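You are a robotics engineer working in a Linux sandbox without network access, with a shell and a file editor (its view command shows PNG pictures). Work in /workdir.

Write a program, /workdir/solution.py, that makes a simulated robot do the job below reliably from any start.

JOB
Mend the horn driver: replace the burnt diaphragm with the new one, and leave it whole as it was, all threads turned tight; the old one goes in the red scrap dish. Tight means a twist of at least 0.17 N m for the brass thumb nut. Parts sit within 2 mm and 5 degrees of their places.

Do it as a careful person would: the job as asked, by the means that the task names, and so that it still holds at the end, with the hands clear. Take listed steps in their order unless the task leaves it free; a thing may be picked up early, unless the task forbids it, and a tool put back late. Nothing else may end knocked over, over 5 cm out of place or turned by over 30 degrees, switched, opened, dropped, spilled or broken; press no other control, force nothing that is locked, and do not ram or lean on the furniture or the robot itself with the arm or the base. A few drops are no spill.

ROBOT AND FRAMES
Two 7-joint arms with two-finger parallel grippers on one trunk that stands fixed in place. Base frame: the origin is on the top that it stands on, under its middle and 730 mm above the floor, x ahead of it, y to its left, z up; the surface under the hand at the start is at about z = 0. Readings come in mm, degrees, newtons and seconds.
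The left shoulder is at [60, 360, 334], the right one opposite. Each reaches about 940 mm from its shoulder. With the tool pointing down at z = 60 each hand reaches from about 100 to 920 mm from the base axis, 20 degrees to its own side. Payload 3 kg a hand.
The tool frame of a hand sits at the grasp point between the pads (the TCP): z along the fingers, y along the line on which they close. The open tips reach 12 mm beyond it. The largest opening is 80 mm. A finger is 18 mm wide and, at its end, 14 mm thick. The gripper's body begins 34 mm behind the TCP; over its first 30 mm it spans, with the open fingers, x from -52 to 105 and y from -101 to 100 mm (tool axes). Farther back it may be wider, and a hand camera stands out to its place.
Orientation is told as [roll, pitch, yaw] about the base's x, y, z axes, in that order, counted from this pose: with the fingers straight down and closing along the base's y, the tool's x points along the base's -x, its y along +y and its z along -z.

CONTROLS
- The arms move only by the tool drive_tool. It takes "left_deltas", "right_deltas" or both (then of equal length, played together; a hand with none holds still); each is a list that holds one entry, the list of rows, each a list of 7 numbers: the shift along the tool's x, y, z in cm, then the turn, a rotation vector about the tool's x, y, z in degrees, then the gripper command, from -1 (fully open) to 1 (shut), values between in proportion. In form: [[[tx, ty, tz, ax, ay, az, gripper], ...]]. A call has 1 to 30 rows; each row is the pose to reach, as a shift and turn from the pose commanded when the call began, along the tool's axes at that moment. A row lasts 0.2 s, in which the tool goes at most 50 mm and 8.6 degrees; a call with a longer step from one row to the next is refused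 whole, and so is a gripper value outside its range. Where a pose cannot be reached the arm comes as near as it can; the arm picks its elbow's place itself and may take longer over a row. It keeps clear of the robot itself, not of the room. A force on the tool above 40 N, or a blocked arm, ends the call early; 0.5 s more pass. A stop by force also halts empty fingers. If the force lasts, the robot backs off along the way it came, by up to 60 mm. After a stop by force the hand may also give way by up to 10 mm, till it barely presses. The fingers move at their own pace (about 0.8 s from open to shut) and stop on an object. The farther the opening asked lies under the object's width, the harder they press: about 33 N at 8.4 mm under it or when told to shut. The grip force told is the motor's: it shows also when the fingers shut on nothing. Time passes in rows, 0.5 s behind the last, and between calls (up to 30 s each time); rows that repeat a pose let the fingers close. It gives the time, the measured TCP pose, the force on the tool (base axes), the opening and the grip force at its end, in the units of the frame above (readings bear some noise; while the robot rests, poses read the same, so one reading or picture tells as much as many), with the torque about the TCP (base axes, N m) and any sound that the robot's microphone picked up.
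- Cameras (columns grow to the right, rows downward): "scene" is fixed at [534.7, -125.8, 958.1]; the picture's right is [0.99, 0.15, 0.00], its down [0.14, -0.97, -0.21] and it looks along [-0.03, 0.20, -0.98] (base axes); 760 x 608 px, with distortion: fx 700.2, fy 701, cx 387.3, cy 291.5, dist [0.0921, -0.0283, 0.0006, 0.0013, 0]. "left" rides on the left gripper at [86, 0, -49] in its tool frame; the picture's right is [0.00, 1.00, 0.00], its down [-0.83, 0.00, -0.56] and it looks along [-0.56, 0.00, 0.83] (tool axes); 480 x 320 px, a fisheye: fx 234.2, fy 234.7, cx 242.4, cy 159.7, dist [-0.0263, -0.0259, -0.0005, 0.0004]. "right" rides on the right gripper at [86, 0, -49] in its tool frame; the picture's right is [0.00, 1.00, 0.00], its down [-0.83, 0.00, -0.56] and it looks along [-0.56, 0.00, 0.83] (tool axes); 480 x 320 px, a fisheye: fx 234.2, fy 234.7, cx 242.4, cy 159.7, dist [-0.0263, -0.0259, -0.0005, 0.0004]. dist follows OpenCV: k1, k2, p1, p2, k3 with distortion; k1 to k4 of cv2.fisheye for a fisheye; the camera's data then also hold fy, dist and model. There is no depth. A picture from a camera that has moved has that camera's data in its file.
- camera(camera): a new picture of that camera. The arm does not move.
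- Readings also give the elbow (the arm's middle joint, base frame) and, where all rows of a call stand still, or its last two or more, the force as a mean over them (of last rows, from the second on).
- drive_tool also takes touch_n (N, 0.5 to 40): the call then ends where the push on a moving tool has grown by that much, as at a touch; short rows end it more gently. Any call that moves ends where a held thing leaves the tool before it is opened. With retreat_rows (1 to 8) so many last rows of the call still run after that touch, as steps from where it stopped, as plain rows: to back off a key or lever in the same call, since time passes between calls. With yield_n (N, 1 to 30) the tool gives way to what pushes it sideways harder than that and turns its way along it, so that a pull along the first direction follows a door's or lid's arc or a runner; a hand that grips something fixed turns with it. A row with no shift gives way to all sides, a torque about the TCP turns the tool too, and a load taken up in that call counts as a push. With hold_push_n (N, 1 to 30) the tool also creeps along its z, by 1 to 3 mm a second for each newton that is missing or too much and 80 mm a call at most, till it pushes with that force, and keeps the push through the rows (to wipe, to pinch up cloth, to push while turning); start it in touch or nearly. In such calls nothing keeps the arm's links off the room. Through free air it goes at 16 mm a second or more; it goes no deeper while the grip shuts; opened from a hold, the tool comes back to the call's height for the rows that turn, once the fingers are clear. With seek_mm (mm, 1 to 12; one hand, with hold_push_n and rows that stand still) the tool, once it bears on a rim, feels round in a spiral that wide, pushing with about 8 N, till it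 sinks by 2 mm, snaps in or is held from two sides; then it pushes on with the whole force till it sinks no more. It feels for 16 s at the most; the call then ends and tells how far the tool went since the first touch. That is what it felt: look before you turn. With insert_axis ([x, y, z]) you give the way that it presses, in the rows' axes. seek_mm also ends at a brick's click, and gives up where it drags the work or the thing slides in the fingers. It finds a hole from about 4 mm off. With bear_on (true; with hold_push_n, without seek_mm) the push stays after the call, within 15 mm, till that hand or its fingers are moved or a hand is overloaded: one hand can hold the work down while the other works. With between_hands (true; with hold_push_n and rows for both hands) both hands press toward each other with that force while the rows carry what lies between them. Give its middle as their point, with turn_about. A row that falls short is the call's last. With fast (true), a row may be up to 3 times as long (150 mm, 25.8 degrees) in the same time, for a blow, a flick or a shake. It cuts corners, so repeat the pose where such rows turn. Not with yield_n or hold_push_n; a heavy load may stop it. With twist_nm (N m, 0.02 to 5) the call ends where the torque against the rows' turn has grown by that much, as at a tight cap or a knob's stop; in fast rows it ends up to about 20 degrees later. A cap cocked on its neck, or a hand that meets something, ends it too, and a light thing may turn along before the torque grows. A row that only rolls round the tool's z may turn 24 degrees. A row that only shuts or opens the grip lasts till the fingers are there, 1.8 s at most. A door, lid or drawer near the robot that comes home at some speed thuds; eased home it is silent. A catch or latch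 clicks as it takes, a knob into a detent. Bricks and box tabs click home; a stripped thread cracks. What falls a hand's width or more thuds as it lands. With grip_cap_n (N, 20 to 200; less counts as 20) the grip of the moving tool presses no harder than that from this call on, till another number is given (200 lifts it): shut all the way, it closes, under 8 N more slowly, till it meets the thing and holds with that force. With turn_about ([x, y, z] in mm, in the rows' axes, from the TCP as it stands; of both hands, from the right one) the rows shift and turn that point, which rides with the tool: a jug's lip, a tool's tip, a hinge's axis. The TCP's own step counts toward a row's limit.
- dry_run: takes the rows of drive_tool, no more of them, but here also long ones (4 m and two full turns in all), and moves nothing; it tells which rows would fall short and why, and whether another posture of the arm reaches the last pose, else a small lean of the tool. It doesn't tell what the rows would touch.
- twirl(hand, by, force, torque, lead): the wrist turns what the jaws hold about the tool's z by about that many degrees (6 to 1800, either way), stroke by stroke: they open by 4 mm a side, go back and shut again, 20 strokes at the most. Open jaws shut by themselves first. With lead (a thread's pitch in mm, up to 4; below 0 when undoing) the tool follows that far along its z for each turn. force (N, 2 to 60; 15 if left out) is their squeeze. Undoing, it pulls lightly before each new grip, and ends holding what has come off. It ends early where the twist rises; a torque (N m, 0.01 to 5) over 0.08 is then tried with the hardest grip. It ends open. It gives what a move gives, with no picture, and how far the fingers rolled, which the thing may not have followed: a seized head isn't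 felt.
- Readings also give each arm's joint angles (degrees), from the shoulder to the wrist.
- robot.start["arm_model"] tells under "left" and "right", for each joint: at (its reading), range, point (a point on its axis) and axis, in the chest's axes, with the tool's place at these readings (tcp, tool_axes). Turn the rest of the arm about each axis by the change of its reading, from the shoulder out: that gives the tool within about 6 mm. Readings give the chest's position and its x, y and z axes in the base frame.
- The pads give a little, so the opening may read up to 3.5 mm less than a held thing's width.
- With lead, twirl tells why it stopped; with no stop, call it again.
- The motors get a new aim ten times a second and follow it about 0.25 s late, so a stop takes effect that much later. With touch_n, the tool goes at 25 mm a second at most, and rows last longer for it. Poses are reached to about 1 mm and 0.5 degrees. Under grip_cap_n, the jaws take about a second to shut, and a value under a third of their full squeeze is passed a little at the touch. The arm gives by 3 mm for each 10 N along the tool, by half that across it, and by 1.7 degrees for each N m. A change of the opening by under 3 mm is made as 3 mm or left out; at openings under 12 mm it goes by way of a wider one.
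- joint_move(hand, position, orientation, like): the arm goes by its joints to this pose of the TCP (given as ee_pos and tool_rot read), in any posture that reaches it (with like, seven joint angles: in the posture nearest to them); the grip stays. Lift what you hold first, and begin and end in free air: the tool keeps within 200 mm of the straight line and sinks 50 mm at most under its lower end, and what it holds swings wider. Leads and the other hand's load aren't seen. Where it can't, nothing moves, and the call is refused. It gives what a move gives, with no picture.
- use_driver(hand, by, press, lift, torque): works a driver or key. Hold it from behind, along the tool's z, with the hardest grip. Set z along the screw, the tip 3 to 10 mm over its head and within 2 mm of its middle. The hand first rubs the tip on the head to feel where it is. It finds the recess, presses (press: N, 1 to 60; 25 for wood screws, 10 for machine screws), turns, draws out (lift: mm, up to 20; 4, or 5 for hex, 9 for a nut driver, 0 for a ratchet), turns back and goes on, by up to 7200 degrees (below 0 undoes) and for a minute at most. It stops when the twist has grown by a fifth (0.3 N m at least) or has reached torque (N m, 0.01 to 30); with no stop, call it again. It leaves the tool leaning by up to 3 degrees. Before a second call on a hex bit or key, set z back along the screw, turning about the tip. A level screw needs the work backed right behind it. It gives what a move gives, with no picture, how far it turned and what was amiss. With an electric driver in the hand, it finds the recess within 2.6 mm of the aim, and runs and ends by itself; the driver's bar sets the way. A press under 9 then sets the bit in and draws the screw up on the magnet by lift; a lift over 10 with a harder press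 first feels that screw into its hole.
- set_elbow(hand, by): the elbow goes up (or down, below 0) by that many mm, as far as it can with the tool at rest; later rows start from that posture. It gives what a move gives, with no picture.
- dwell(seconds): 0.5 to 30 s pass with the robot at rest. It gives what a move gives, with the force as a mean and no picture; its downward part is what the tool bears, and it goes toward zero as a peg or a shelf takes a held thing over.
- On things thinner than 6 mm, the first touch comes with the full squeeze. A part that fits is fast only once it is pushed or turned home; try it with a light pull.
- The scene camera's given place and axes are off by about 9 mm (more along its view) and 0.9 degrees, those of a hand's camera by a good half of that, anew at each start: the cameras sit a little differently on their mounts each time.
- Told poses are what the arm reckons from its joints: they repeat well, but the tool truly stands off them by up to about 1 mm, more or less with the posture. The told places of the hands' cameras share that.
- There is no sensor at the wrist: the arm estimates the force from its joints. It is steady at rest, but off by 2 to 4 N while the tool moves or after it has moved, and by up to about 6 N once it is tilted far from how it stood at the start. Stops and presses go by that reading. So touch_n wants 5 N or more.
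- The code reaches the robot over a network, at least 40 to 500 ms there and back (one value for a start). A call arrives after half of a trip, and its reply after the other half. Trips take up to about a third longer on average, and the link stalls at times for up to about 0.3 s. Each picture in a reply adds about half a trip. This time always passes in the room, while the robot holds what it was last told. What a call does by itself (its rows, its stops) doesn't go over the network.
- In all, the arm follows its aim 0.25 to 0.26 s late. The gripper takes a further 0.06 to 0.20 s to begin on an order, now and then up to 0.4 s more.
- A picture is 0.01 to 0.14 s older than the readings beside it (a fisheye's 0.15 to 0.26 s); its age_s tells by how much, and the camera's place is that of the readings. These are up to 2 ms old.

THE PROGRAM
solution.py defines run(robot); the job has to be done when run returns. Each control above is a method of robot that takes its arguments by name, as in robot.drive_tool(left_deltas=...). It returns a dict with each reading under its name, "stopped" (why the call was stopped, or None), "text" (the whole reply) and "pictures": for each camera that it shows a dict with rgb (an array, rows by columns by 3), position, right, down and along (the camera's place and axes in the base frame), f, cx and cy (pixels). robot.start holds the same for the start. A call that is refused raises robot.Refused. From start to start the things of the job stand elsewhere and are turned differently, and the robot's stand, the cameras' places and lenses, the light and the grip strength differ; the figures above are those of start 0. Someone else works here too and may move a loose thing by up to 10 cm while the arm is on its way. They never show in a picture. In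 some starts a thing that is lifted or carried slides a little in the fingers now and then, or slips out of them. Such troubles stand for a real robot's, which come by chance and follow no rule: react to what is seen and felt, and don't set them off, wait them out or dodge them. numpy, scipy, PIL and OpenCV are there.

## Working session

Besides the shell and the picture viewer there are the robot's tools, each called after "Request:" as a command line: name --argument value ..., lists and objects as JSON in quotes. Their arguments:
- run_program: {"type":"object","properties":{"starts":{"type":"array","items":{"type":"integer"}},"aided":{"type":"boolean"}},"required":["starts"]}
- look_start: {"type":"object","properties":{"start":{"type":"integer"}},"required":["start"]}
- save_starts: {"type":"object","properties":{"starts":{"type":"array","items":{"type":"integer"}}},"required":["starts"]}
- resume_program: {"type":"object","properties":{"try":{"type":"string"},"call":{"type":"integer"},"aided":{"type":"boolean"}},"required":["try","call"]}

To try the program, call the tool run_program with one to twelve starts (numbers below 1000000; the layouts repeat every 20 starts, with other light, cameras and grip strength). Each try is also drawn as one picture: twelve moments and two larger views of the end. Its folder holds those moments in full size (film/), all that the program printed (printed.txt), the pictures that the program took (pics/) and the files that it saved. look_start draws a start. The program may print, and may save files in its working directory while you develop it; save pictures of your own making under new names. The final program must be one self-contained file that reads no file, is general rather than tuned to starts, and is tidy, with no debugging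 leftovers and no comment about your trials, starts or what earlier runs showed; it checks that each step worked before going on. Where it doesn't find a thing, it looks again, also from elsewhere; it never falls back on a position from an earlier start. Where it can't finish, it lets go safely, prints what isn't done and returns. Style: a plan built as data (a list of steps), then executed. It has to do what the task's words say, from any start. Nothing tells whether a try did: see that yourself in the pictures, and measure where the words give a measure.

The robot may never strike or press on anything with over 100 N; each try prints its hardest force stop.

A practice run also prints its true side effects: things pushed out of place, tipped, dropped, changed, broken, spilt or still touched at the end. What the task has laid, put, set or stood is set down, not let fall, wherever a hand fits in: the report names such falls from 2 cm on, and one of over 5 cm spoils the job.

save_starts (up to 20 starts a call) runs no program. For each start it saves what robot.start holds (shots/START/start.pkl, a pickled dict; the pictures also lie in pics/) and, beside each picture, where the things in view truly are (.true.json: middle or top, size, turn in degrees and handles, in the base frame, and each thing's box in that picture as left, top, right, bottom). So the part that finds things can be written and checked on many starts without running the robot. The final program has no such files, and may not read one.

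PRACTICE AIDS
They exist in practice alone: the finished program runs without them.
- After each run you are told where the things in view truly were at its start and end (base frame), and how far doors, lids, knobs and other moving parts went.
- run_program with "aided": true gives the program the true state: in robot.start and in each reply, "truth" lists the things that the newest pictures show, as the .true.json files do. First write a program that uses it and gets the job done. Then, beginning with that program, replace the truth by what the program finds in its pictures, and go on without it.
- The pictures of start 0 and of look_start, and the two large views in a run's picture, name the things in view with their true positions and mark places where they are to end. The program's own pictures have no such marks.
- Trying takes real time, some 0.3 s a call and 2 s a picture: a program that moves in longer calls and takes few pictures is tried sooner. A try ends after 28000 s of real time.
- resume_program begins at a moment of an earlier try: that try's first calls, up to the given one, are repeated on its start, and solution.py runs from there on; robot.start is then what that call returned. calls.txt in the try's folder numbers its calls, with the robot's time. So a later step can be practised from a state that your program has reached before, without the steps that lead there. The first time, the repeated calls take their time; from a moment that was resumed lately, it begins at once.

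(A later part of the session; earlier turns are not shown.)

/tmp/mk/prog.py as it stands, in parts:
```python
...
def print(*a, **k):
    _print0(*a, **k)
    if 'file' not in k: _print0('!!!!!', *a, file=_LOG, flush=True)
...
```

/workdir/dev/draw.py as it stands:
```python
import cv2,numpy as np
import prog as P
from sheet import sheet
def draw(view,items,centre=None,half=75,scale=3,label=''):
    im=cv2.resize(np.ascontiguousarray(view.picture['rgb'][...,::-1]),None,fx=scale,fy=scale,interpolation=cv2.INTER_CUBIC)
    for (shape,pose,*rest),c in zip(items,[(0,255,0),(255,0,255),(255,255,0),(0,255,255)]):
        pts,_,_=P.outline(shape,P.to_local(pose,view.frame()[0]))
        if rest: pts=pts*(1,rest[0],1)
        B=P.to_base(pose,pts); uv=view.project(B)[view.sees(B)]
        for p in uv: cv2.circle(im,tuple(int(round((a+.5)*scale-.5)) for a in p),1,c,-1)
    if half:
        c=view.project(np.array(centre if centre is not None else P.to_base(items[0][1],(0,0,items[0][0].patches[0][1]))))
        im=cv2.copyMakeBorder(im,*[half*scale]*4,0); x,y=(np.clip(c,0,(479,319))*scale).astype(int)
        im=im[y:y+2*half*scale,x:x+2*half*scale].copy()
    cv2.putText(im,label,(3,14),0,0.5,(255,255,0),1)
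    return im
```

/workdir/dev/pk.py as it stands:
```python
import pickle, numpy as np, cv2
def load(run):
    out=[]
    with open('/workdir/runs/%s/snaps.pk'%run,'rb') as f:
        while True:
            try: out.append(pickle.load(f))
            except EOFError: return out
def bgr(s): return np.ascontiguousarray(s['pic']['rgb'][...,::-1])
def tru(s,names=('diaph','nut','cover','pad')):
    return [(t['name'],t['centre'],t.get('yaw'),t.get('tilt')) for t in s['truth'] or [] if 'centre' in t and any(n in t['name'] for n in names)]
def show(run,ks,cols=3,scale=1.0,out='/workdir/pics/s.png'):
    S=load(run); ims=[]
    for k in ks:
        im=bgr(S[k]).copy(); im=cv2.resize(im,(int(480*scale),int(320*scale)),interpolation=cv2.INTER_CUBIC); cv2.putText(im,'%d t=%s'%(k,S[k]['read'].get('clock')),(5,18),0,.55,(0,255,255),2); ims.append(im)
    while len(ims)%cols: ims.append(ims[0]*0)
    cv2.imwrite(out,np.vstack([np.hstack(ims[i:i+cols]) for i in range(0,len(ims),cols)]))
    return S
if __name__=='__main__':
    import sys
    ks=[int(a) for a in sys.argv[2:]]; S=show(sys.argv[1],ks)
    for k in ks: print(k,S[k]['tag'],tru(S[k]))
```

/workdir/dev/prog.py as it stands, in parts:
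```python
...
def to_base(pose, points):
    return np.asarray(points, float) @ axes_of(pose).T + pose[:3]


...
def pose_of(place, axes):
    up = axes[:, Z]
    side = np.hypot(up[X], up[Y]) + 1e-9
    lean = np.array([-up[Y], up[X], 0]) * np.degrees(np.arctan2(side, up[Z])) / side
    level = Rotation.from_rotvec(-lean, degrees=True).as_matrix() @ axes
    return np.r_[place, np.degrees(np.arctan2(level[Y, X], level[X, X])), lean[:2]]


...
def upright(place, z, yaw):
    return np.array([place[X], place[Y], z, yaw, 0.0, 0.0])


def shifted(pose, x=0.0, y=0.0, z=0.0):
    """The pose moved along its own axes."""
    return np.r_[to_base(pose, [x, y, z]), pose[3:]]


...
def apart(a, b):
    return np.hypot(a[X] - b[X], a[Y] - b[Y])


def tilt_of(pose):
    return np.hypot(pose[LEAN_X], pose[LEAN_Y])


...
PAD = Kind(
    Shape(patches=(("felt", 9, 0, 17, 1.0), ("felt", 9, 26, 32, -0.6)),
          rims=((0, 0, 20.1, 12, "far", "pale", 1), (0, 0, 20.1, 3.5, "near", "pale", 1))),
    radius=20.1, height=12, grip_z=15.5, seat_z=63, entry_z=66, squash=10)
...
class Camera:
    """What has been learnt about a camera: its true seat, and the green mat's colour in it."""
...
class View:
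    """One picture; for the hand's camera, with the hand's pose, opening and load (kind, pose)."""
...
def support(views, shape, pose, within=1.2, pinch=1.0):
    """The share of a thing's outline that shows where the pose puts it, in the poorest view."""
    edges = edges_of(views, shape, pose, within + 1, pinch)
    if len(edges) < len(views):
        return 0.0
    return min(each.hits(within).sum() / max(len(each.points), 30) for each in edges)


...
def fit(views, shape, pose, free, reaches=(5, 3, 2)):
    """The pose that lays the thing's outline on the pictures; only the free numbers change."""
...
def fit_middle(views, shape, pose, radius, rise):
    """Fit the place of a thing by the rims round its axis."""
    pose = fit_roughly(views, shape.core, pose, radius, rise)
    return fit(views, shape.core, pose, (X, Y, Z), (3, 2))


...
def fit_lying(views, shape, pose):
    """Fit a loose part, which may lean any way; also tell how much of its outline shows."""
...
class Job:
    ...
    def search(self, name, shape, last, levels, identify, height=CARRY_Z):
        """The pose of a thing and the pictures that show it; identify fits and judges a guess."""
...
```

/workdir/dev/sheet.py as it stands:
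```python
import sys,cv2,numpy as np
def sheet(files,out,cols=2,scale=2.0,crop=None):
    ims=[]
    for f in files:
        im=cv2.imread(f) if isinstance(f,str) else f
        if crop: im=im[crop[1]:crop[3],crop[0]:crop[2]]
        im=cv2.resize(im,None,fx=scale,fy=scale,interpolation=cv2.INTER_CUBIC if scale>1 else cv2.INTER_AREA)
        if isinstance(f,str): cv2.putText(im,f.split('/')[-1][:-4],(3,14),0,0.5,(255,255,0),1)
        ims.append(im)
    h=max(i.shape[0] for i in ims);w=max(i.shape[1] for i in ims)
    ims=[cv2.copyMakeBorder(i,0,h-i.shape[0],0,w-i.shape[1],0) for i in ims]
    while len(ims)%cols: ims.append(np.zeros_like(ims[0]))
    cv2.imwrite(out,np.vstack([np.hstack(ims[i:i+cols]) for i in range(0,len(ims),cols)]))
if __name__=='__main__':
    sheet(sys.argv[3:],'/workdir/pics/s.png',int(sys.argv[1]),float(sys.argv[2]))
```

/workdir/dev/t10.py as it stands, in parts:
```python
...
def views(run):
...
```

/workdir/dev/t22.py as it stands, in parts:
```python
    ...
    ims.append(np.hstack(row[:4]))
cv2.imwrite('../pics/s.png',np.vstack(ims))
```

```bash
cd /workdir; python3 - <<'E'
import re
for s in (34,36,37,38,39,40,42):
    out=[]
    for l in open(f'runs/011_start{s}/log.txt'):
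        if l.startswith('===== tighten'): out.append('\n  '+l.split()[2])
        m=re.search(r'tighten>(\S+) .*?T \[(.*?)\] op (\S+) (\S+)',l)
        if m and ('stroke' in m.group(1) or 'bears' in m.group(1)):
            t=m.group(2).split(',')[2].strip()
            out.append({'stroke':'s','bears_twist>stroke':'H','bears_twist>jaws':'o'}[m.group(1)]+t+('/'+m.group(4) if 'bears_twist>stroke' in m.group(1) else ''))
    print(s,' '.join(out))
E
```

```text
34 
  near s0.12 s0.24 s0.2 s0.02 s0.09 s0.12 s0.13 s0.02 H0.18/33.4 H0.22/34.4 o0.14 H0.33/32.5 o0.14 H0.49/33.7 o0.12 H0.22/36.7 o0.01 H0.13/36.2 o0.05 H0.11/33.4 o0.13 s0.27 H0.13/34.5 H0.31/35.2 o0.19 H0.07/33.0 o0.12 H0.39/33.5 o0.09 H0.44/35.5 o0.25 H0.36/36.1 o0.19 H0.19/33.4 o0.18 s0.2 H0.26/35.2 H0.25/36.0 o0.1 H0.2/33.0 o0.2 H0.35/32.9 o0.13 H0.31/35.7 o0.2 H0.15/37.1 o0.01 H0.35/34.0 o0.25 s0.28 H0.34/35.8 H0.35/37.1 o0.14 H0.07/34.3 o0.06 H0.24/32.4 o0.09 H0.45/34.3 o0.17 H0.41/37.0 o0.16 
  far s0.0 s0.16 s0.11 s0.07 s0.09 s0.12 s0.16 s-0.09 H0.34/33.0 H0.15/32.3 o0.07 H0.5/33.9 o0.17 H0.26/36.6 o0.08 H0.18/35.6 o0.13 H0.11/32.6 o0.17 H0.39/32.6 o0.18 s0.02 H0.21/32.4 H0.19/32.2 o0.24 H0.37/33.6 o0.03 H0.2/36.5 o0.03 H0.17/36.6 o0.08 H0.07/33.3 o0.11 H0.31/32.7 o0.15 s-0.03 H0.26/32.9 H0.11/33.4 o0.14 H0.32/33.0 o0.09 H0.36/36.2 o0.12
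36 
  near s0.05 s0.11 s0.02 s-0.11 s-0.03 s0.04 s-0.18 s-0.08 H0.2/40.9 H0.17/40.6 o-0.05 H0.08/40.9 o-0.02 H0.23/41.0 o0.06 H0.33/40.8 o0.12 H0.38/41.0 o0.15 
  far s-0.01 s-0.07 s0.01 s0.15 s-0.16 s-0.02 s-0.01 s0.07 H0.36/40.3 H0.21/41.3 o-0.07 H0.14/40.6 o-0.11
37 
  near s-0.15 s-0.09 s-0.19 s-0.13 s-0.11 s0.0 s-0.01 s-0.06 H0.13/34.8 H0.01/35.1 o-0.07 H0.19/35.0 o-0.12 H0.21/35.1 o-0.05 
  far s-0.01 s-0.05 s-0.01 s-0.01 s0.01 s-0.15 s-0.09 s-0.07 H0.04/35.2 H0.07/34.7 o-0.01 H0.31/35.1 o-0.08 H0.31/35.5 o0.11 H0.26/34.9 o0.05 H0.01/35.3 o-0.1 H0.13/35.0 o-0.08 s0.05 H-0.05/35.3 H0.07/35.3 o0.0 H0.27/35.2 o0.0 H0.28/34.7 o-0.14
38 
  near s0.15 s0.28 s0.14 s0.19 s0.1 s0.31 s0.2 s0.09 H0.31/36.9 H0.11/37.1 o0.09 H0.37/37.4 o0.09 H0.47/37.3 o0.23 
  far s0.25 s0.17 s0.21 s0.25 s0.2 s0.14 s0.23 s0.15 H0.22/37.6 H0.23/37.2 o0.12 H0.34/37.0 o0.02 H0.44/37.1 o0.23 H0.41/37.2 o0.19 H0.21/36.5 o0.04 H0.07/37.2 o0.07 s0.32 H0.09/36.6 H0.31/36.8 o0.17 H0.3/36.9 o0.26 H0.55/37.0 o0.14 H0.3/36.5 o-0.02
39 
  near s-0.07 s-0.06 s0.07 s0.05 s0.12 s0.1 s-0.01 s-0.01 H-0.08/42.1 H0.04/41.9 o-0.07 H0.15/41.8 o-0.01 H0.37/41.8 o0.01 H0.29/42.2 o0.07 H0.21/41.9 o-0.03 
  far s0.1 s0.14 s0.01 s0.05 s0.01 s0.12 s0.07 s0.04 H0.1/41.8 H0.35/42.0 o0.12 H0.23/42.0 o0.03 H0.07/41.6 o-0.01 H0.4/42.1 o0.06
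40 
  near s0.13 s0.02 s0.03 s-0.01 s0.04 s0.16 s0.14 s0.15 H0.28/34.2 H0.17/34.1 o0.1 H0.48/33.7 o0.13 H0.43/33.5 o0.11 
  far s0.04 s0.16 s-0.04 s0.06 s0.0 s0.05 s0.09 s0.05 H0.21/34.0 H0.23/33.8 o0.17 H0.47/34.0 o0.18 H0.5/33.8 o0.24
42 
  near s0.0 s-0.09 s0.01 s-0.08 s-0.05 s-0.16 s0.07 s0.2 H0.12/34.8 H0.06/35.7 o-0.02 H-0.08/33.6 o0.01 H0.19/33.7 o-0.16 H0.39/36.6 o0.11 
  far s-0.08 s-0.03 s-0.02 s-0.04 s-0.2 s0.01 s-0.1 s0.15 H0.2/36.1 H0.25/34.6 o-0.1 H0.11/37.1 o-0.14
```

```bash
cd /workdir; for s in 35 36 38; do echo "## $s"; grep -B3 -A14 "slipped out" runs/011_start$s/log.txt | grep -E "STOP|slipped|FOUND|rise>|take>|unscrew>move" | sed -E 's/ F \[.* op/ op/; s/STOP.*/STOP/' | cut -c1-200; done; grep -i -E "thud|sound" runs/011_start38/log.txt | head -3; head -c 1500 runs/011_start38/calls.txt
```

```text
## 35
68 t 209.5 park>lay_aside>look_before>look>rise>move>move 3  [445.3, 35.3, 134.9] [0.1, 0.0, -129.6] op 24.4 18.4 j [66, 123, -150]  
70 t 215.9 park>lay_aside>look_before>look>travel>move>move 5  [424.1, -116.3, 134.8] [0.2, 0.0, 44.6] op 20.0 0.0 j [49, 149, -5] STOP
!!!!! park far nut: the far nut slipped out of the fingers
    FOUND s=0.92 c=1.00 far nut [424.0, -118.6, 9.1, 44.6, 0.0, 0.0] | err [0.0, 0.4, 0.1] true [424.0, -119.0, 16.0] yaw -99.0 tilt 0
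76 t 228.0 park>take>reach_for>travel>move>move 5  [424.6, -119.6, 134.9] [-0.1, -0.1, 74.8] op 44.7 0.1 j [47, 150, -36]  
77 t 232.3 park>take>reach_for>travel>move>move 18 {'touch_n': 10} [424.4, -118.5, 51.2] [-0.1, -0.2, 75.0] op 40.6 0.0 j [29, 146, -16]  
78 PIC 16 park>take>reach_for>snap
79 t 234.7 park>take>reach_for>move>move 7 {'touch_n': 8} [424.0, -119.1, 29.1] [-0.1, -0.1, 75.0] op 40.6 0.1 j [24, 145, -12]  
80 t 236.6 park>take>reach_for>move>move 6 {'touch_n': 6} [424.0, -118.9, 23.1] [-0.1, -0.2, 75.0] op 40.6 0.1 j [22, 144, -12]  
81 t 238.3 park>take>jaws 1 {'grip_cap_n': 21.0} [424.0, -118.9, 22.9] [-0.1, -0.1, 75.0] op 24.2 21.0 j [22, 144, -12]  
82 t 239.8 park>take>move>move 4 {'touch_n': 15} [423.6, -119.1, 30.6] [-0.1, -0.1, 75.0] op 24.2 20.8 j [24, 145, -13]  
## 36
68 t 205.2 park>lay_aside>look_before>look>rise>move>move 3  [444.5, 34.1, 135.1] [0.1, 0.2, -129.2] op 24.3 18.8 j [65, 124, -152]  
70 t 211.4 park>lay_aside>look_before>look>travel>move>move 5  [424.7, -117.9, 135.4] [0.0, -0.3, 45.2] op 14.7 0.1 j [49, 150, -6] STOP
!!!!! park far nut: the far nut slipped out of the fingers
    FOUND s=1.00 c=1.00 far nut [426.4, -115.6, 9.1, 45.2, 0.0, 0.0] | err [0.4, -0.6, 0.1] true [426.0, -115.0, 16.0] yaw -50.0 tilt 0
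76 t 223.3 park>take>reach_for>travel>move>move 5  [426.1, -115.9, 134.5] [0.2, -0.1, 75.1] op 44.8 0.1 j [46, 149, -36]  
77 t 227.6 park>take>reach_for>travel>move>move 18 {'touch_n': 10} [426.7, -115.5, 50.6] [0.2, -0.1, 75.2] op 40.8 0.0 j [28, 146, -17]  
78 PIC 16 park>take>reach_for>snap
79 t 229.9 park>take>reach_for>move>move 7 {'touch_n': 8} [426.8, -115.6, 29.1] [0.2, -0.1, 75.2] op 40.8 0.1 j [25, 144, -13]  
80 t 231.8 park>take>reach_for>move>move 6 {'touch_n': 6} [426.1, -115.7, 22.9] [0.2, -0.1, 75.2] op 40.8 0.0 j [24, 144, -12]  
81 t 233.5 park>take>jaws 1 {'grip_cap_n': 21.0} [426.2, -115.7, 23.0] [0.2, -0.1, 75.2] op 24.3 19.5 j [24, 144, -12]  
82 t 234.9 park>take>move>move 4 {'touch_n': 15} [426.5, -115.7, 31.5] [0.2, -0.1, 75.2] op 24.3 20.3 j [25, 144, -13]  
## 38
98 t 256.2 park>lay_aside>look_before>look>travel>move>move 4  [337.0, -109.9, 134.9] [0.1, -0.2, 45.8] op 48.0 0.1 j [40, 161, -12] STOP
!!!!! park cover: the cover slipped out of the fingers
    FOUND s=0.96 c=1.00 cover [332.4, -93.9, 8.9, 42.9, 0.0, 0.0] | err [0.4, 0.1, -0.1] true [332.0, -94.0, 21.0] yaw 43.0 tilt 0
104 t 267.9 park>take>reach_for>travel>move>move 2  [332.9, -94.3, 135.0] [0.1, 0.0, 43.0] op 69.8 0.0 j [33, 160, -4]  
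105 t 272.1 park>take>reach_for>travel>move>move 18 {'touch_n': 10} [332.5, -94.1, 54.9] [0.2, 0.0, 43.0] op 69.8 0.1 j [24, 157, 21]  
106 PIC 21 park>take>reach_for>snap
107 t 274.4 park>take>reach_for>move>move 7 {'touch_n': 8} [332.7, -93.9, 33.2] [0.2, 0.0, 43.1] op 69.8 0.1 j [16, 155, 26]  
108 t 276.2 park>take>reach_for>move>move 6 {'touch_n': 6} [332.7, -93.9, 26.9] [0.2, 0.1, 43.1] op 69.8 0.1 j [14, 155, 28]  
109 t 277.9 park>take>jaws 1 {'grip_cap_n': 21.0} [332.7, -93.9, 26.9] [0.2, 0.1, 43.0] op 54.1 18.4 j [14, 155, 28]  
110 t 279.3 park>take>move>move 4 {'touch_n': 15} [333.0, -93.9, 34.9] [0.2, 0.1, 43.0] op 54.1 18.1 j [17, 155, 26]  
269 t 581.0 seat>find_driver>search>views_of>look>travel>move>move 17  [415.3, 21.0, 135.1] [-0.1, 0.1, 99.5] op 29.4 0.0 j [21, 133, -45] STOP
!!!!! seat felt pad: the felt pad slipped out of the fingers
    FOUND s=0.64 c=1.00 felt pad [411.5, 20.3, 65.2, 99.5, 0.0, 0.0] | err [0.5, -0.7, -0.8] true [411.0, 21.0, 72.0] yaw 97.0 tilt 0
275 t 592.4 seat>take>reach_for>travel>move>move 3  [411.3, 20.1, 135.1] [0.2, -0.2, 45.1] op 56.2 0.0 j [14, 134, 6]  
276 t 594.5 seat>take>reach_for>travel>move>move 7 {'touch_n': 10} [411.6, 20.3, 108.5] [0.2, -0.2, 45.1] op 56.2 0.1 j [13, 134, 7]  
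277 PIC 62 seat>take>reach_for>snap
278 t 596.8 seat>take>reach_for>move>move 7 {'touch_n': 8} [411.5, 21.0, 86.5] [0.2, -0.2, 45.2] op 56.2 0.0 j [12, 134, 9]  
279 t 598.6 seat>take>reach_for>move>move 6 {'touch_n': 6} [411.9, 20.2, 80.4] [0.2, -0.2, 45.1] op 56.2 0.0 j [12, 133, 9]  
280 t 599.7 seat>take>reach_for>settle>move 2  [410.7, 20.1, 80.6] [0.2, -0.2, 45.2] op 56.2 0.1 j [12, 134, 9]  
281 t 600.7 seat>take>reach_for>settle>move 2  [411.8, 20.3, 80.5] [0.2, -0.2, 45.1] op 56.2 0.1 j [12, 133, 9]  
349 t 733.2 seat>take>jaws 1 {'grip_cap_n': 21.0} [371.5, -165.5, 22.5] [0.0, -0.1, 45.2] op 23.8 18.5 j [5, 158, 5]  
350 t 734.7 seat>take>move>move 4 {'touch_n': 15} [371.9, -165.3, 30.6] [0.0, -0.1, 45.2] op 23.8 18.8 j [7, 158, 4]  
351 t 736.9 seat>take>rise>move>move 8  [372.2, -165.4, 134.8] [0.0, -0.1, 45.2] op 13.9 0.1 j [24, 162, -18] STOP
!!!!! seat near nut: the near nut slipped out of the fingers
    FOUND s=0.92 c=1.00 near nut [371.9, -166.4, 8.9, 45.2, 0.0, 0.0] | err [-0.1, -0.4, -0.1] true [372.0, -166.0, 16.0] yaw -60.0 tilt 0
357 t 748.4 seat>take>reach_for>travel>move>move 3  [371.6, -166.5, 134.7] [-0.1, 0.0, 45.2] op 55.2 0.1 j [18, 162, -17]  
358 t 752.6 seat>take>reach_for>travel>move>move 18 {'touch_n': 10} [371.6, -166.5, 51.1] [-0.1, 0.0, 45.3] op 40.2 0.0 j [10, 160, -2]  
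359 PIC 81 seat>take>reach_for>snap
360 t 754.9 seat>take>reach_for>move>move 7 {'touch_n': 8} [372.0, -166.3, 28.7] [-0.1, 0.0, 45.3] op 40.2 0.1 j [5, 159, 1]  
361 t 756.8 seat>take>reach_for>move>move 6 {'touch_n': 6} [372.1, -166.8, 22.9] [-0.1, 0.0, 45.3] op 40.2 0.0 j [4, 158, 2]  
362 t 758.4 seat>take>jaws 1 {'grip_cap_n': 21.0} [372.1, -166.9, 22.9] [-0.1, 0.0, 45.3] op 23.8 18.5 j [4, 158, 2]  
363 t 759.9 seat>take>move>move 4 {'touch_n': 15} [371.9, -166.5, 30.8] [-0.1, 0.0, 45.3] op 23.8 18.7 j [5, 159, 1]  
1 1.8 s drive_tool
2 4.5 s drive_tool
3 5.3 s drive_tool
4 6.4 s drive_tool
5 6.5 s camera
6 9.6 s drive_tool
7 9.7 s camera
8 11.9 s drive_tool
9 12.0 s camera
10 15.3 s drive_tool
11 15.6 s camera
12 18.9 s drive_tool
13 19.1 s camera
14 20.6 s drive_tool
15 20.7 s camera
16 24.5 s drive_tool
17 24.6 s camera
18 29.8 s drive_tool
19 30.0 s camera
20 34.1 s drive_tool
21 34.3 s camera
22 35.9 s drive_tool
23 37.4 s drive_tool
24 37.5 s camera
25 39.7 s drive_tool
26 41.5 s drive_tool
27 42.5 s drive_tool
28 43.6 s drive_tool
29 48.9 s drive_tool
30 56.0 s drive_tool
31 63.4 s drive_tool
32 70.5 s drive_tool
33 77.5 s drive_tool
34 84.7 s drive_tool
35 91.9 s drive_tool
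36 99.0 s drive_tool
37 101.2 s drive_tool
38 102.9 s drive_tool
39 104.1 s drive_tool
40 108.7 s drive_tool
41 110.4 s drive_tool
42 110.5 s camera
43 111.6 s drive_tool
44 116.3 s drive_tool
45 117.3 s drive_tool
46 121.0 s drive_tool
47 122.0 s drive_tool
48 123.7 s drive_tool
49 125.5 s drive_tool
50 127.6 s drive_tool
51 131.4 s drive_tool
52 131.5 s camera
53 135.7 s drive_tool
54 135.8 s camera
55 137.3 s drive_tool
56 138.8 s drive_tool
57 138.9 s camera
58 141.0 s drive_tool
59 142.9 s drive_tool
60 144.0 s drive_tool
61 149.4 s drive_tool
62 156.5 s drive_tool
63 163.5 s drive_tool
64 170.6 s drive_tool
65 178.0 s drive_tool
66 185.1 s drive_tool
67 192.5 s drive_tool
68 200.2 s drive_tool
69 202.4 s drive_tool
70 204.1 s drive_tool
71 205.3 s drive_tool
72 209.9 s drive_tool
73 211.6 s drive_tool
74
```

```bash
cd /workdir/dev; cat > moved.py <<'E'
import pk,numpy as np,sys
for run in sys.argv[1:]:
    S=pk.load(run); last={}; ev=[]
    for s in S:
        held=s['held'][0] if s['held'] else ''
        for t in s['truth'] or []:
            n=t['name']
            if 'centre' not in t or 'nut' in n: continue
            c=np.array(t['centre'])
            if n in last and np.linalg.norm(c-last[n][0])>6 and c[2]<100 and last[n][0][2]<100 and abs(c[2]-last[n][0][2])<25:
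                ev.append((s['k'],n,last[n][0].tolist(),c.tolist()))
            last[n]=(c,s['k'])
    nd=[(t['centre'],t.get('tilt')) for s in S for t in s['truth'] or [] if t['name']=='new diaphragm'][:1]
    print(run,nd,ev)
E
python3 moved.py $(cd ../runs; ls -d 011* 008*)
```

```text
008_start20 [([563.0, 27.0, 18.0], 2)] []
008_start21 [([605.0, -13.0, 9.0], 0)] []
008_start22 [([633.0, 48.0, 14.0], 32)] []
008_start23 [([582.0, 19.0, 18.0], 0)] []
008_start24 [([593.0, 27.0, 18.0], 0)] []
008_start25 [([627.0, 35.0, 10.0], 7)] []
008_start26 [([618.0, 13.0, 9.0], 0)] []
008_start27 [([598.0, -10.0, 9.0], 0)] []
008_start28 [([619.0, -1.0, 9.0], 0)] []
008_start29 [([566.0, 33.0, 18.0], 2)] []
008_start30 [([617.0, 47.0, 18.0], 0)] []
008_start31 [([561.0, 16.0, 18.0], 0)] []
011_start32 [([593.0, 3.0, 13.0], 26)] []
011_start33 [([551.0, 25.0, 18.0], 2)] []
011_start34 [([628.0, 64.0, 18.0], 0)] []
011_start35 [([637.0, 49.0, 13.0], 28)] []
011_start36 [([642.0, 51.0, 13.0], 28)] []
011_start37 [([641.0, 51.0, 13.0], 26)] []
011_start38 [([541.0, 60.0, 19.0], 0)] []
011_start39 [([573.0, 20.0, 18.0], 0)] []
011_start40 [([563.0, 27.0, 18.0], 2)] []
011_start42 [([633.0, 48.0, 14.0], 32)] []
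```

```bash
cd /workdir/dev; cat > pairs.py <<'E'
"""all recorded view pairs aimed at a part -> pairs.pkl"""
import pk,t10,numpy as np,sys,pickle,glob,os
import prog as G
KIND={'new diaphragm':'DIAPHRAGM','burnt diaphragm':'DIAPHRAGM','felt pad':'PAD','driver cover':'COVER','brass thumb nut':'NUT'}
def pairs(run):
    S,V=t10.views(run); out=[]; k=0
    while k<len(S)-1:
        a,b=S[k],S[k+1]
        if 'views_of' in a['tag'] and a['tag']==b['tag'] and 'find>' in a['tag'] and a['truth']:
            v=V[k+1]; aim=G.shifted(G.upright(v.hand,0,v.hand[3]),x=-30)
            ts=[t for t in b['truth'] if t['name'] in KIND and G.apart(t['centre'],aim)<20]
            if ts:
                t=max(ts,key=lambda t:t['centre'][2])
                third=[V[k+2]] if k+2<len(S) and 'reach_for' in S[k+2]['tag'] else []
                out.append(dict(run=run,k=k,name=t['name'],kind=KIND[t['name']],true=t,views=[V[k],V[k+1]],third=third,driver=b['driver'],mount=b['mount'],tdriver=[u for u in b['truth'] if 'magnet' in u['name']]))
            k+=2
        else: k+=1
    return out
def allruns(pats=('008_*','011_*')):
    return [os.path.basename(p) for pat in pats for p in sorted(glob.glob('/workdir/runs/'+pat))]
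E
cat > t23.py <<'E'
import pairs,numpy as np,sys
from dataclasses import replace
from multiprocessing import Pool
import prog as G
var={'old':G.PAD.shape,
 'top':replace(G.PAD.shape,rims=((0,0,20.1,12,'all','pale',1),)),
 'top19.9':replace(G.PAD.shape,rims=((0,0,19.9,12,'all','pale',1),)),
 'top+near':replace(G.PAD.shape,rims=((0,0,20.0,12,'all','pale',1),(0,0,20.1,3.5,'near','tint',-1))),
}
def job(run):
    out=[]
    for p in pairs.pairs(run):
        if p['kind']!='PAD': continue
        c=np.array(p['true']['centre']); row=[]
        for n,sh in var.items():
            g=G.upright(c+(2,-2,0),c[2]-6,45)
            pose,share=G.fit_lying(p['views'],sh,g)
            flat=G.fit(p['views'],sh,G.upright(pose,c[2]-6+p['driver'][2],45),(0,1),(3,2))
            row.append([share,G.tilt_of(pose),G.to_base(pose,(0,0,6))[2]-c[2]-p['driver'][2],G.support(p['views'],sh,flat),*(flat[:2]-c[:2]),*(G.fit(p['views']+p['third'],sh,flat,(0,1),(3,2))[:2]-c[:2]),G.support(p['third'],sh,flat,3.0) if p['third'] else np.nan])
        out.append((c[2]>50,row))
    return out
if __name__=='__main__':
    R=sum(Pool(8).map(job,pairs.allruns()),[]); np.set_printoptions(precision=2,suppress=True,linewidth=170)
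    for seated in (True,False):
        A=np.array([r for s,r in R if s==seated]); print('seated',seated,len(A),'[share tilt dz flatshare ex ey ex3 ey3 s3]')
        for i,n in enumerate(var): print(n.ljust(9),'mean',np.nanmean(A[:,i],0),'sd',np.nanstd(A[:,i],0),'\n          min',np.nanmin(A[:,i],0),'max',np.nanmax(A[:,i],0))
E
nproc; time python3 t23.py
```

```text
2
Still running in the background as job /tmp/bash_jobs.1000/19c54f43f1b6 (pid 4858).
```

```bash
top -b -n1 | head -15; free -m
```

```text
top - 12:22:36 up  6:12,  0 users,  load average: 0.00, 0.38, 0.77
Tasks: 91 total, 1 running, 90 sleep, 0 d-sleep, 0 stopped, 0 zombie
%Cpu(s):  2.3 us,  4.5 sy,  0.0 ni, 90.9 id,  2.3 wa,  0.0 hi,  0.0 si,  0.0 st 
MiB Mem :   3984.7 total,   2952.0 free,   1125.1 used,     63.1 buff/cache     
MiB Swap:      0.0 total,      0.0 free,      0.0 used.   2859.6 avail Mem 

  PID USER      PR  NI    VIRT    RES    SHR S  %CPU  %MEM     TIME+ COMMAND
    1 root      10 -10   66276  13728   9988 S   0.0   0.3   1:22.75 process_a+
    2 root      20   0       0      0      0 S   0.0   0.0   0:00.00 kthreadd
    3 root      20   0       0      0      0 S   0.0   0.0   0:00.00 pool_work+
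    4 root       0 -20       0      0      0 I   0.0   0.0   0:00.00 kworker/R+
    5 root       0 -20       0      0      0 I   0.0   0.0   0:00.00 kworker/R+
    6 root       0 -20       0      0      0 I   0.0   0.0   0:00.00 kworker/R+
    7 root       0 -20       0      0      0 I   0.0   0.0   0:00.00 kworker/R+
    8 root       0 -20       0      0      0 I   0.0   0.0   0:00.00 kworker/R+
               total        used        free      shared  buff/cache   available
Mem:            3984        1125        2952          13          63        2859
Swap:              0           0           0
```

```bash
kill -- -$(cat /tmp/bash_jobs.1000/19c54f43f1b6/pid); cd /workdir/dev; cat > pairs.py <<'E'
"""all recorded view pairs aimed at a part -> pairs_<kind>.pkl"""
import pk,numpy as np,sys,pickle,glob,os
import prog as G
KIND={'new diaphragm':'DIAPHRAGM','burnt diaphragm':'DIAPHRAGM','felt pad':'PAD','driver cover':'COVER','brass thumb nut':'NUT'}
def hand(s):
    r=s['read']; return G.pose_of(r['right_ee_pos'],G.Rotation.from_euler('xyz',r['right_tool_rot'],degrees=True).as_matrix())
def pairs(run):
    S=pk.load(run); out=[]; k=0; cam=G.Camera()
    for s in S[1:7]: G.View(s['pic'],cam)
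    while k<len(S)-1:
        a,b=S[k],S[k+1]
        if 'views_of' in a['tag'] and a['tag']==b['tag'] and 'find>' in a['tag'] and a['truth']:
            h=hand(b); aim=G.shifted(G.upright(h,0,h[3]),x=-30)
            ts=[t for t in b['truth'] if t['name'] in KIND and G.apart(t['centre'],aim)<20]
            if ts:
                t=max(ts,key=lambda t:t['centre'][2])
                third=[S[k+2]] if k+2<len(S) and 'reach_for' in S[k+2]['tag'] else []
                out.append(dict(run=run,k=k,name=t['name'],kind=KIND[t['name']],true=t,raw=[(s['pic'],hand(s),s['read']['right_opening']) for s in [a,b]+third],mat=cam.mat,driver=b['driver'],mount=b['mount'],tdriver=[u for u in b['truth'] if 'magnet' in u['name']]))
            k+=2
        else: k+=1
    return out
def get(kind):
    for p in pickle.load(open('/workdir/dev/pairs_%s.pkl'%kind,'rb')):
        cam=G.Camera(); cam.mat=p['mat']; cam.mount=p['mount']
        V=[G.View(pic,cam,h,o) for pic,h,o in p['raw']]
        yield dict(p,views=V[:2],third=V[2:])
if __name__=='__main__':
    P=[p for pat in sys.argv[1:] for r in sorted(glob.glob('/workdir/runs/'+pat)) for p in pairs(os.path.basename(r))]
    for k in set(KIND.values()):
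        Q=[p for p in P if p['kind']==k]; print(k,len(Q)); pickle.dump(Q,open('pairs_%s.pkl'%k,'wb'))
E
time python3 pairs.py '008_*' '011_*'
cat > t23.py <<'E'
import pairs,numpy as np,sys
from dataclasses import replace
import prog as G
var={'old':G.PAD.shape,
 'top':replace(G.PAD.shape,rims=((0,0,20.1,12,'all','pale',1),)),
 'top19.9':replace(G.PAD.shape,rims=((0,0,19.9,12,'all','pale',1),)),
 'top+near':replace(G.PAD.shape,rims=((0,0,20.0,12,'all','pale',1),(0,0,20.1,3.5,'near','tint',-1))),
}
R=[]
for p in pairs.get('PAD'):
    c=np.array(p['true']['centre']); row=[]
    for n,sh in var.items():
        g=G.upright(c+(2,-2,0),c[2]-6,45)
        pose,share=G.fit_lying(p['views'],sh,g)
        flat=G.fit(p['views'],sh,G.upright(pose,c[2]-6+p['driver'][2],45),(0,1),(3,2))
        row.append([share,G.tilt_of(pose),G.to_base(pose,(0,0,6))[2]-c[2]-p['driver'][2],G.support(p['views'],sh,flat),*(flat[:2]-c[:2]),*(G.fit(p['views']+p['third'],sh,flat,(0,1),(3,2))[:2]-c[:2]),G.support(p['third'],sh,flat,3.0) if p['third'] else np.nan])
    R.append((c[2]>50,row))
np.set_printoptions(precision=2,suppress=True,linewidth=170)
for seated in (True,False):
    A=np.array([r for s,r in R if s==seated]); print('seated',seated,len(A),'[share tilt dz flatshare ex ey ex3 ey3 s3]')
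    for i,n in enumerate(var): print(n.ljust(9),'mean',np.nanmean(A[:,i],0),'sd',np.nanstd(A[:,i],0),'\n          min',np.nanmin(A[:,i],0),'max',np.nanmax(A[:,i],0))
E
time timeout 500 python3 t23.py
```

```text
PAD 30
NUT 103
DIAPHRAGM 49
COVER 28
seated True 20 [share tilt dz flatshare ex ey ex3 ey3 s3]
old       mean [ 0.87  3.21 -0.91  0.77  0.29 -0.71  0.15 -0.7   0.9 ] sd [0.12 1.91 0.65 0.17 0.37 0.45 0.34 0.43 0.07] 
          min [ 0.64  1.4  -2.67  0.44 -0.68 -1.72 -0.68 -1.48  0.72] max [ 1.    9.61 -0.19  1.    0.89 -0.    0.87 -0.04  0.96]
top       mean [ 0.72  7.17 -1.4   0.69  0.44 -0.83  0.32 -0.83  0.85] sd [0.12 3.7  1.18 0.13 0.34 0.45 0.33 0.44 0.09] 
          min [ 0.48  0.28 -4.64  0.42 -0.47 -1.85 -0.46 -1.84  0.66] max [ 0.9  13.26 -0.37  0.92  0.97 -0.05  0.93 -0.12  0.94]
top19.9   mean [ 0.71  6.29 -1.06  0.66  0.49 -0.84  0.39 -0.84  0.86] sd [0.1  2.74 1.16 0.11 0.33 0.4  0.34 0.41 0.09] 
          min [ 0.51  2.95 -4.87  0.43 -0.53 -1.77 -0.53 -1.79  0.63] max [ 0.84 12.9   0.01  0.82  1.02 -0.29  1.02 -0.26  0.94]
top+near  mean [ 0.77  5.18 -0.93  0.72  0.38 -0.8   0.23 -0.8   0.86] sd [0.09 1.59 0.53 0.14 0.37 0.44 0.35 0.44 0.09] 
          min [ 0.59  2.89 -2.35  0.42 -0.53 -1.72 -0.54 -1.65  0.66] max [ 0.9   7.96 -0.24  0.96  0.95 -0.12  0.95 -0.17  0.94]
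seated False 10 [share tilt dz flatshare ex ey ex3 ey3 s3]
old       mean [ 0.78 10.55  0.2   0.74  0.41 -0.53  0.14 -0.68  0.99] sd [0.06 4.27 0.69 0.04 0.46 0.31 0.41 0.35 0.01] 
          min [ 0.66  4.04 -1.11  0.68 -0.09 -1.09 -0.43 -1.29  0.96] max [ 0.88 14.69  1.12  0.8   1.32 -0.13  0.82 -0.05  1.  ]
top       mean [ 0.97  1.41 -0.75  0.96  0.43 -0.73  0.28 -0.83  0.99] sd [0.03 0.65 0.23 0.03 0.45 0.32 0.42 0.36 0.01] 
          min [ 0.9   0.23 -1.05  0.9  -0.03 -1.28 -0.16 -1.42  0.96] max [ 1.    2.27 -0.37  1.    1.26 -0.23  1.01 -0.21  1.  ]
top19.9   mean [ 0.96  3.25 -0.38  0.96  0.4  -0.71  0.31 -0.76  0.99] sd [0.03 0.7  0.23 0.03 0.46 0.31 0.43 0.35 0.01] 
          min [ 0.92  1.78 -0.78  0.9  -0.07 -1.23 -0.25 -1.4   0.98] max [ 1.    4.37 -0.09  1.    1.3  -0.17  1.05 -0.16  1.  ]
top+near  mean [ 0.83  3.24 -0.49  0.83  0.4  -0.63  0.2  -0.75  0.99] sd [0.03 0.81 0.23 0.03 0.45 0.33 0.4  0.35 0.01] 
          min [ 0.78  1.93 -0.84  0.78 -0.09 -1.19 -0.29 -1.38  0.97] max [ 0.88  4.92 -0.18  0.87  1.27 -0.11  0.91 -0.1   1.  ]
real	0m5.080s
user	0m3.385s
sys	0m1.179s

real	0m34.879s
user	0m34.871s
sys	0m0.153s
```

```bash
cd /workdir/dev; cat > t24.py <<'E'
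import pairs,numpy as np,sys,cv2
from dataclasses import replace
import prog as G
from draw import draw
top=replace(G.PAD.shape,rims=((0,0,20.1,12,'all','pale',1),))
R=[]
for p in pairs.get('PAD'):
    c=np.array(p['true']['centre'])
    if c[2]<50: continue
    flat=G.fit(p['views'],G.PAD.shape,G.upright(c,c[2]-6+p['driver'][2],45),(0,1),(3,2))
    R.append((G.support(p['views'],top,flat),p['run'],[draw(v,[],centre=G.to_base(flat,(0,0,9)),half=50,scale=3,label=p['run']) for v in p['views']]+[draw(v,[(top,flat)],half=50,scale=3) for v in p['views']]))
R.sort(key=lambda r:r[0]); print([(round(r[0],2),r[1]) for r in R])
cv2.imwrite('../pics/s.png',np.vstack([np.hstack(r[2]) for r in R[:3]+R[-1:]]))
E
python3 t24.py
```

```text
[(np.float64(0.4), '011_start36'), (np.float64(0.44), '008_start20'), (np.float64(0.5), '011_start36'), (np.float64(0.5), '011_start40'), (np.float64(0.54), '011_start38'), (np.float64(0.56), '011_start40'), (np.float64(0.62), '011_start38'), (np.float64(0.64), '011_start37'), (np.float64(0.64), '011_start38'), (np.float64(0.64), '011_start38'), (np.float64(0.7), '011_start38'), (np.float64(0.74), '011_start39'), (np.float64(0.76), '011_start42'), (np.float64(0.76), '011_start42'), (np.float64(0.8), '011_start39'), (np.float64(0.8), '011_start39'), (np.float64(0.82), '011_start37'), (np.float64(0.88), '011_start35'), (np.float64(0.92), '011_start34'), (np.float64(0.94), '011_start34')]
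```

View /workdir/pics/s.png

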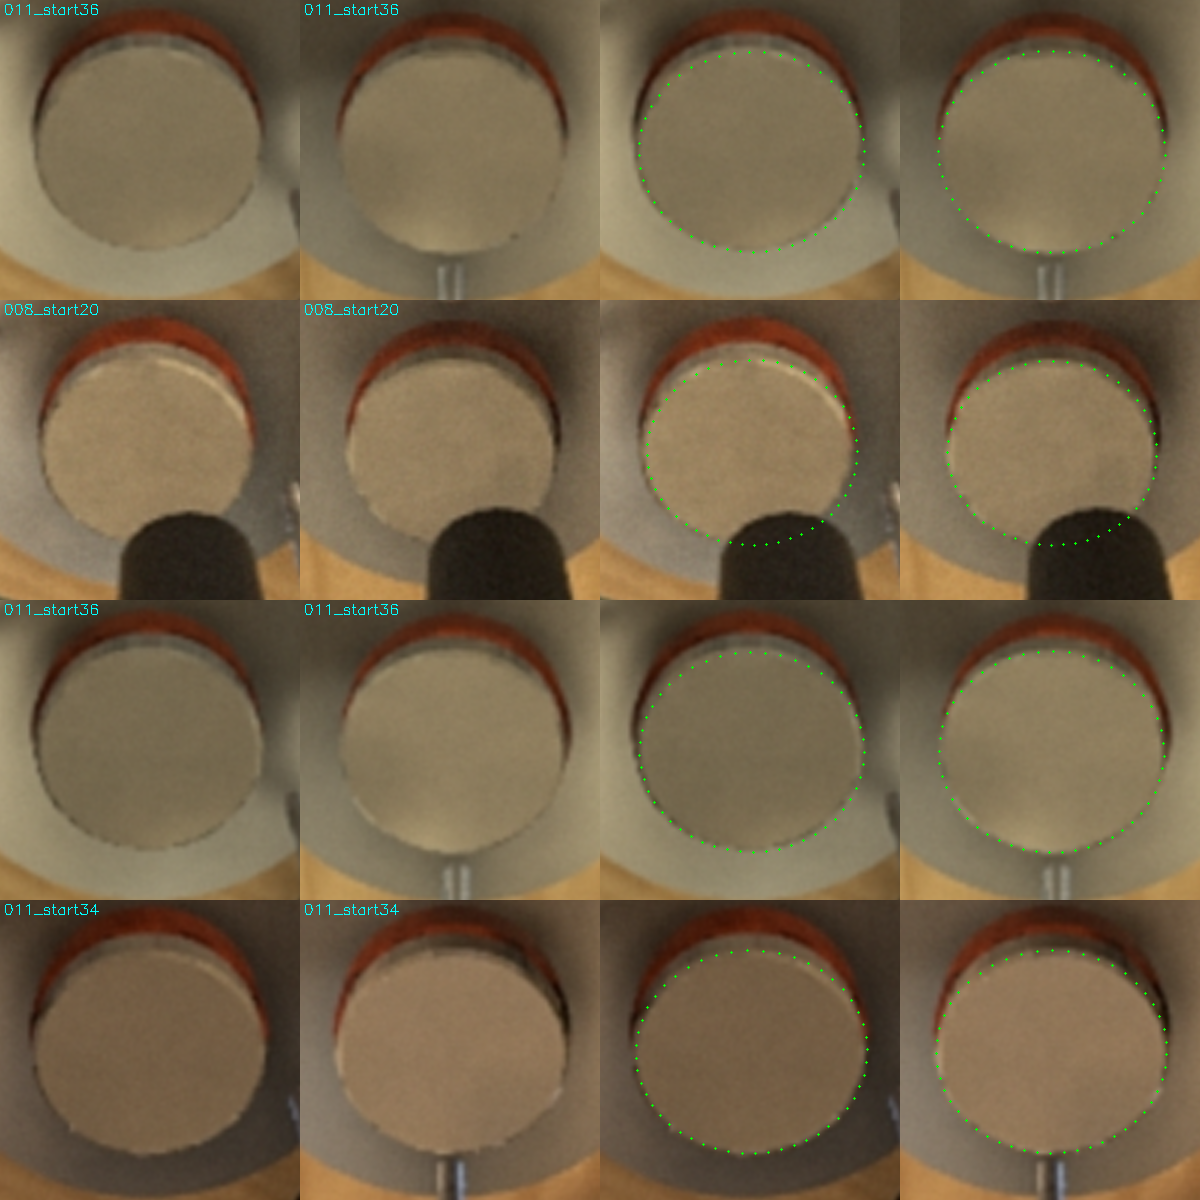

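```bash
cd /workdir/dev; cat > t25.py <<'E'
import pairs,numpy as np,sys
from dataclasses import replace
import prog as G
P=G.PAD.shape
var={'old':P,
 'near':replace(P,rims=((0,0,20.1,3.5,'near','tint',-1),)),
 'near3':replace(P,rims=((0,0,20.0,3.0,'near','tint',-1),)),
 'near+far':replace(P,rims=((0,0,20.1,12,'far',None,1),(0,0,20.1,3.5,'near','tint',-1))),
 'near3+far':replace(P,rims=((0,0,20.0,12,'far',None,1),(0,0,20.0,3.0,'near','tint',-1))),
}
R=[]
for p in pairs.get('PAD'):
    c=np.array(p['true']['centre']); row=[]
    if c[2]<50 or c[2]>70: continue
    drv=G.fit(p['views'],G.MAGNET,p['driver'],(0,1,3)); td=np.array(p['tdriver'][0]['centre'])
    for n,sh in var.items():
        pose=G.fit_middle(p['views'],sh,G.shifted(drv,z=63),4,6); share=G.support(p['views'],sh,pose)
        flat=G.fit(p['views'],sh,G.upright(pose,63+drv[2],45),(0,1),(3,2))
        row.append([share,pose[2]-63-drv[2],G.support(p['views'],sh,flat),*(flat[:2]-drv[:2]-(c-td)[:2]),*(G.fit(p['views']+p['third'],sh,flat,(0,1),(3,2))[:2]-drv[:2]-(c-td)[:2]),G.support(p['third'],sh,flat,3.0) if p['third'] else np.nan])
    R.append(row); print(p['run'],p['k'],(c-td)[:2],[(np.array(r[3:5])+(c-td)[:2]).round(1).tolist() for r in row])
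np.set_printoptions(precision=2,suppress=True,linewidth=170)
A=np.array(R); print(len(A),'[share dz flatshare ex ey ex3 ey3 s3]')
for i,n in enumerate(var): print(n.ljust(9),'mean',np.nanmean(A[:,i],0),'sd',np.nanstd(A[:,i],0),'\n          min',np.nanmin(A[:,i],0),'max',np.nanmax(A[:,i],0))
E
time timeout 500 python3 t25.py
```

```text
008_start20 19 [0. 0.] [[-0.0, -0.6], [-0.2, -0.6], [-0.2, -0.6], [-0.0, -0.6], [0.1, -0.5]]
011_start34 19 [0. 0.] [[0.2, -0.5], [0.1, -0.5], [0.1, -0.4], [0.2, -0.5], [0.2, -0.4]]
011_start34 53 [ 0. -1.] [[-0.1, -0.9], [-0.0, -0.9], [-0.2, -1.0], [-0.1, -0.9], [-0.1, -0.9]]
011_start35 22 [0. 0.] [[0.4, -0.3], [0.4, -0.3], [0.4, -0.2], [0.4, -0.4], [0.4, -0.4]]
011_start36 22 [0. 0.] [[-0.2, -0.4], [-0.3, -0.5], [-0.2, -0.5], [-0.1, -0.1], [-0.1, -0.1]]
011_start36 52 [ 1. -1.] [[0.3, -1.3], [1.2, -0.9], [1.2, -0.9], [0.5, -1.0], [0.4, -1.1]]
011_start37 19 [0. 0.] [[0.4, -0.3], [-0.4, -0.6], [-0.4, -0.6], [0.2, -0.4], [0.3, -0.3]]
011_start37 53 [0. 1.] [[0.1, 0.4], [-0.2, 0.3], [-0.2, 0.3], [0.1, 0.4], [0.1, 0.5]]
011_start38 26 [0. 0.] [[0.1, -0.3], [0.4, -0.4], [0.4, -0.4], [0.2, -0.2], [0.2, -0.3]]
011_start38 54 [2. 1.] [[1.7, 0.8], [1.6, 0.7], [1.7, 0.7], [1.8, 1.0], [1.7, 1.0]]
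011_start38 56 [2. 1.] [[1.8, 0.7], [1.5, 0.7], [1.6, 0.6], [1.9, 0.9], [2.0, 0.9]]
011_start38 66 [1. 0.] [[1.0, -1.0], [0.8, -1.0], [0.9, -1.0], [0.9, -0.9], [0.9, -0.9]]
011_start39 22 [0. 0.] [[0.3, -0.5], [0.2, -0.4], [0.3, -0.4], [0.3, -0.5], [0.3, -0.5]]
011_start39 25 [0. 0.] [[0.4, -0.4], [0.4, -0.4], [0.4, -0.5], [0.4, -0.5], [0.5, -0.5]]
011_start39 53 [-1.  1.] [[-0.7, 0.6], [-0.8, 0.5], [-0.8, 0.5], [-0.7, 0.6], [-0.7, 0.6]]
011_start40 19 [0. 1.] [[0.3, -0.6], [-0.2, -0.4], [-0.0, -0.4], [0.4, -0.6], [0.4, -0.5]]
011_start40 47 [1. 1.] [[0.5, -0.3], [0.1, -0.2], [0.3, -0.2], [0.5, -0.3], [0.6, -0.3]]
011_start42 28 [0. 0.] [[0.4, -0.5], [0.5, -0.5], [0.5, -0.5], [0.4, -0.5], [0.3, -0.5]]
011_start42 61 [0. 0.] [[0.3, -0.4], [0.3, -0.4], [0.4, -0.4], [0.4, -0.4], [0.4, -0.4]]
19 [share dz flatshare ex ey ex3 ey3 s3]
old       mean [ 0.87 -0.75  0.79  0.05 -0.51 -0.09 -0.51  0.89] sd [0.11 0.51 0.17 0.32 0.38 0.31 0.34 0.07] 
          min [ 0.64 -1.93  0.44 -0.68 -1.6  -0.69 -1.29  0.72] max [ 1.   -0.14  1.    0.43  0.1   0.37  0.1   0.96]
near      mean [ 0.6  -1.89  0.45 -0.02 -0.52 -0.19 -0.52  0.62] sd [0.04 0.68 0.15 0.36 0.37 0.3  0.35 0.06] 
          min [ 0.5  -3.34  0.17 -0.87 -1.39 -0.86 -1.2   0.47] max [ 0.67 -0.88  0.63  0.48  0.12  0.35  0.14  0.7 ]
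near3     mean [ 0.61 -1.75  0.48  0.   -0.52 -0.13 -0.49  0.62] sd [0.03 0.69 0.14 0.32 0.36 0.26 0.34 0.06] 
          min [ 0.53 -3.22  0.17 -0.67 -1.41 -0.65 -1.19  0.43] max [ 0.67 -0.63  0.63  0.49  0.06  0.36  0.07  0.7 ]
near+far  mean [ 0.91 -0.62  0.84  0.08 -0.48 -0.08 -0.47  0.9 ] sd [0.08 0.43 0.14 0.28 0.42 0.28 0.36 0.11] 
          min [ 0.7  -1.89  0.42 -0.52 -1.64 -0.64 -1.32  0.58] max [ 1.   -0.14  1.    0.42  0.1   0.37  0.1   1.  ]
near3+far mean [ 0.91 -0.42  0.86  0.1  -0.46 -0.02 -0.45  0.9 ] sd [0.09 0.43 0.13 0.29 0.39 0.28 0.36 0.12] 
          min [ 0.7  -1.7   0.46 -0.57 -1.55 -0.58 -1.32  0.54] max [1.   0.07 1.   0.47 0.06 0.42 0.06 1.  ]
real	0m10.065s
user	0m10.060s
sys	0m0.138s
```

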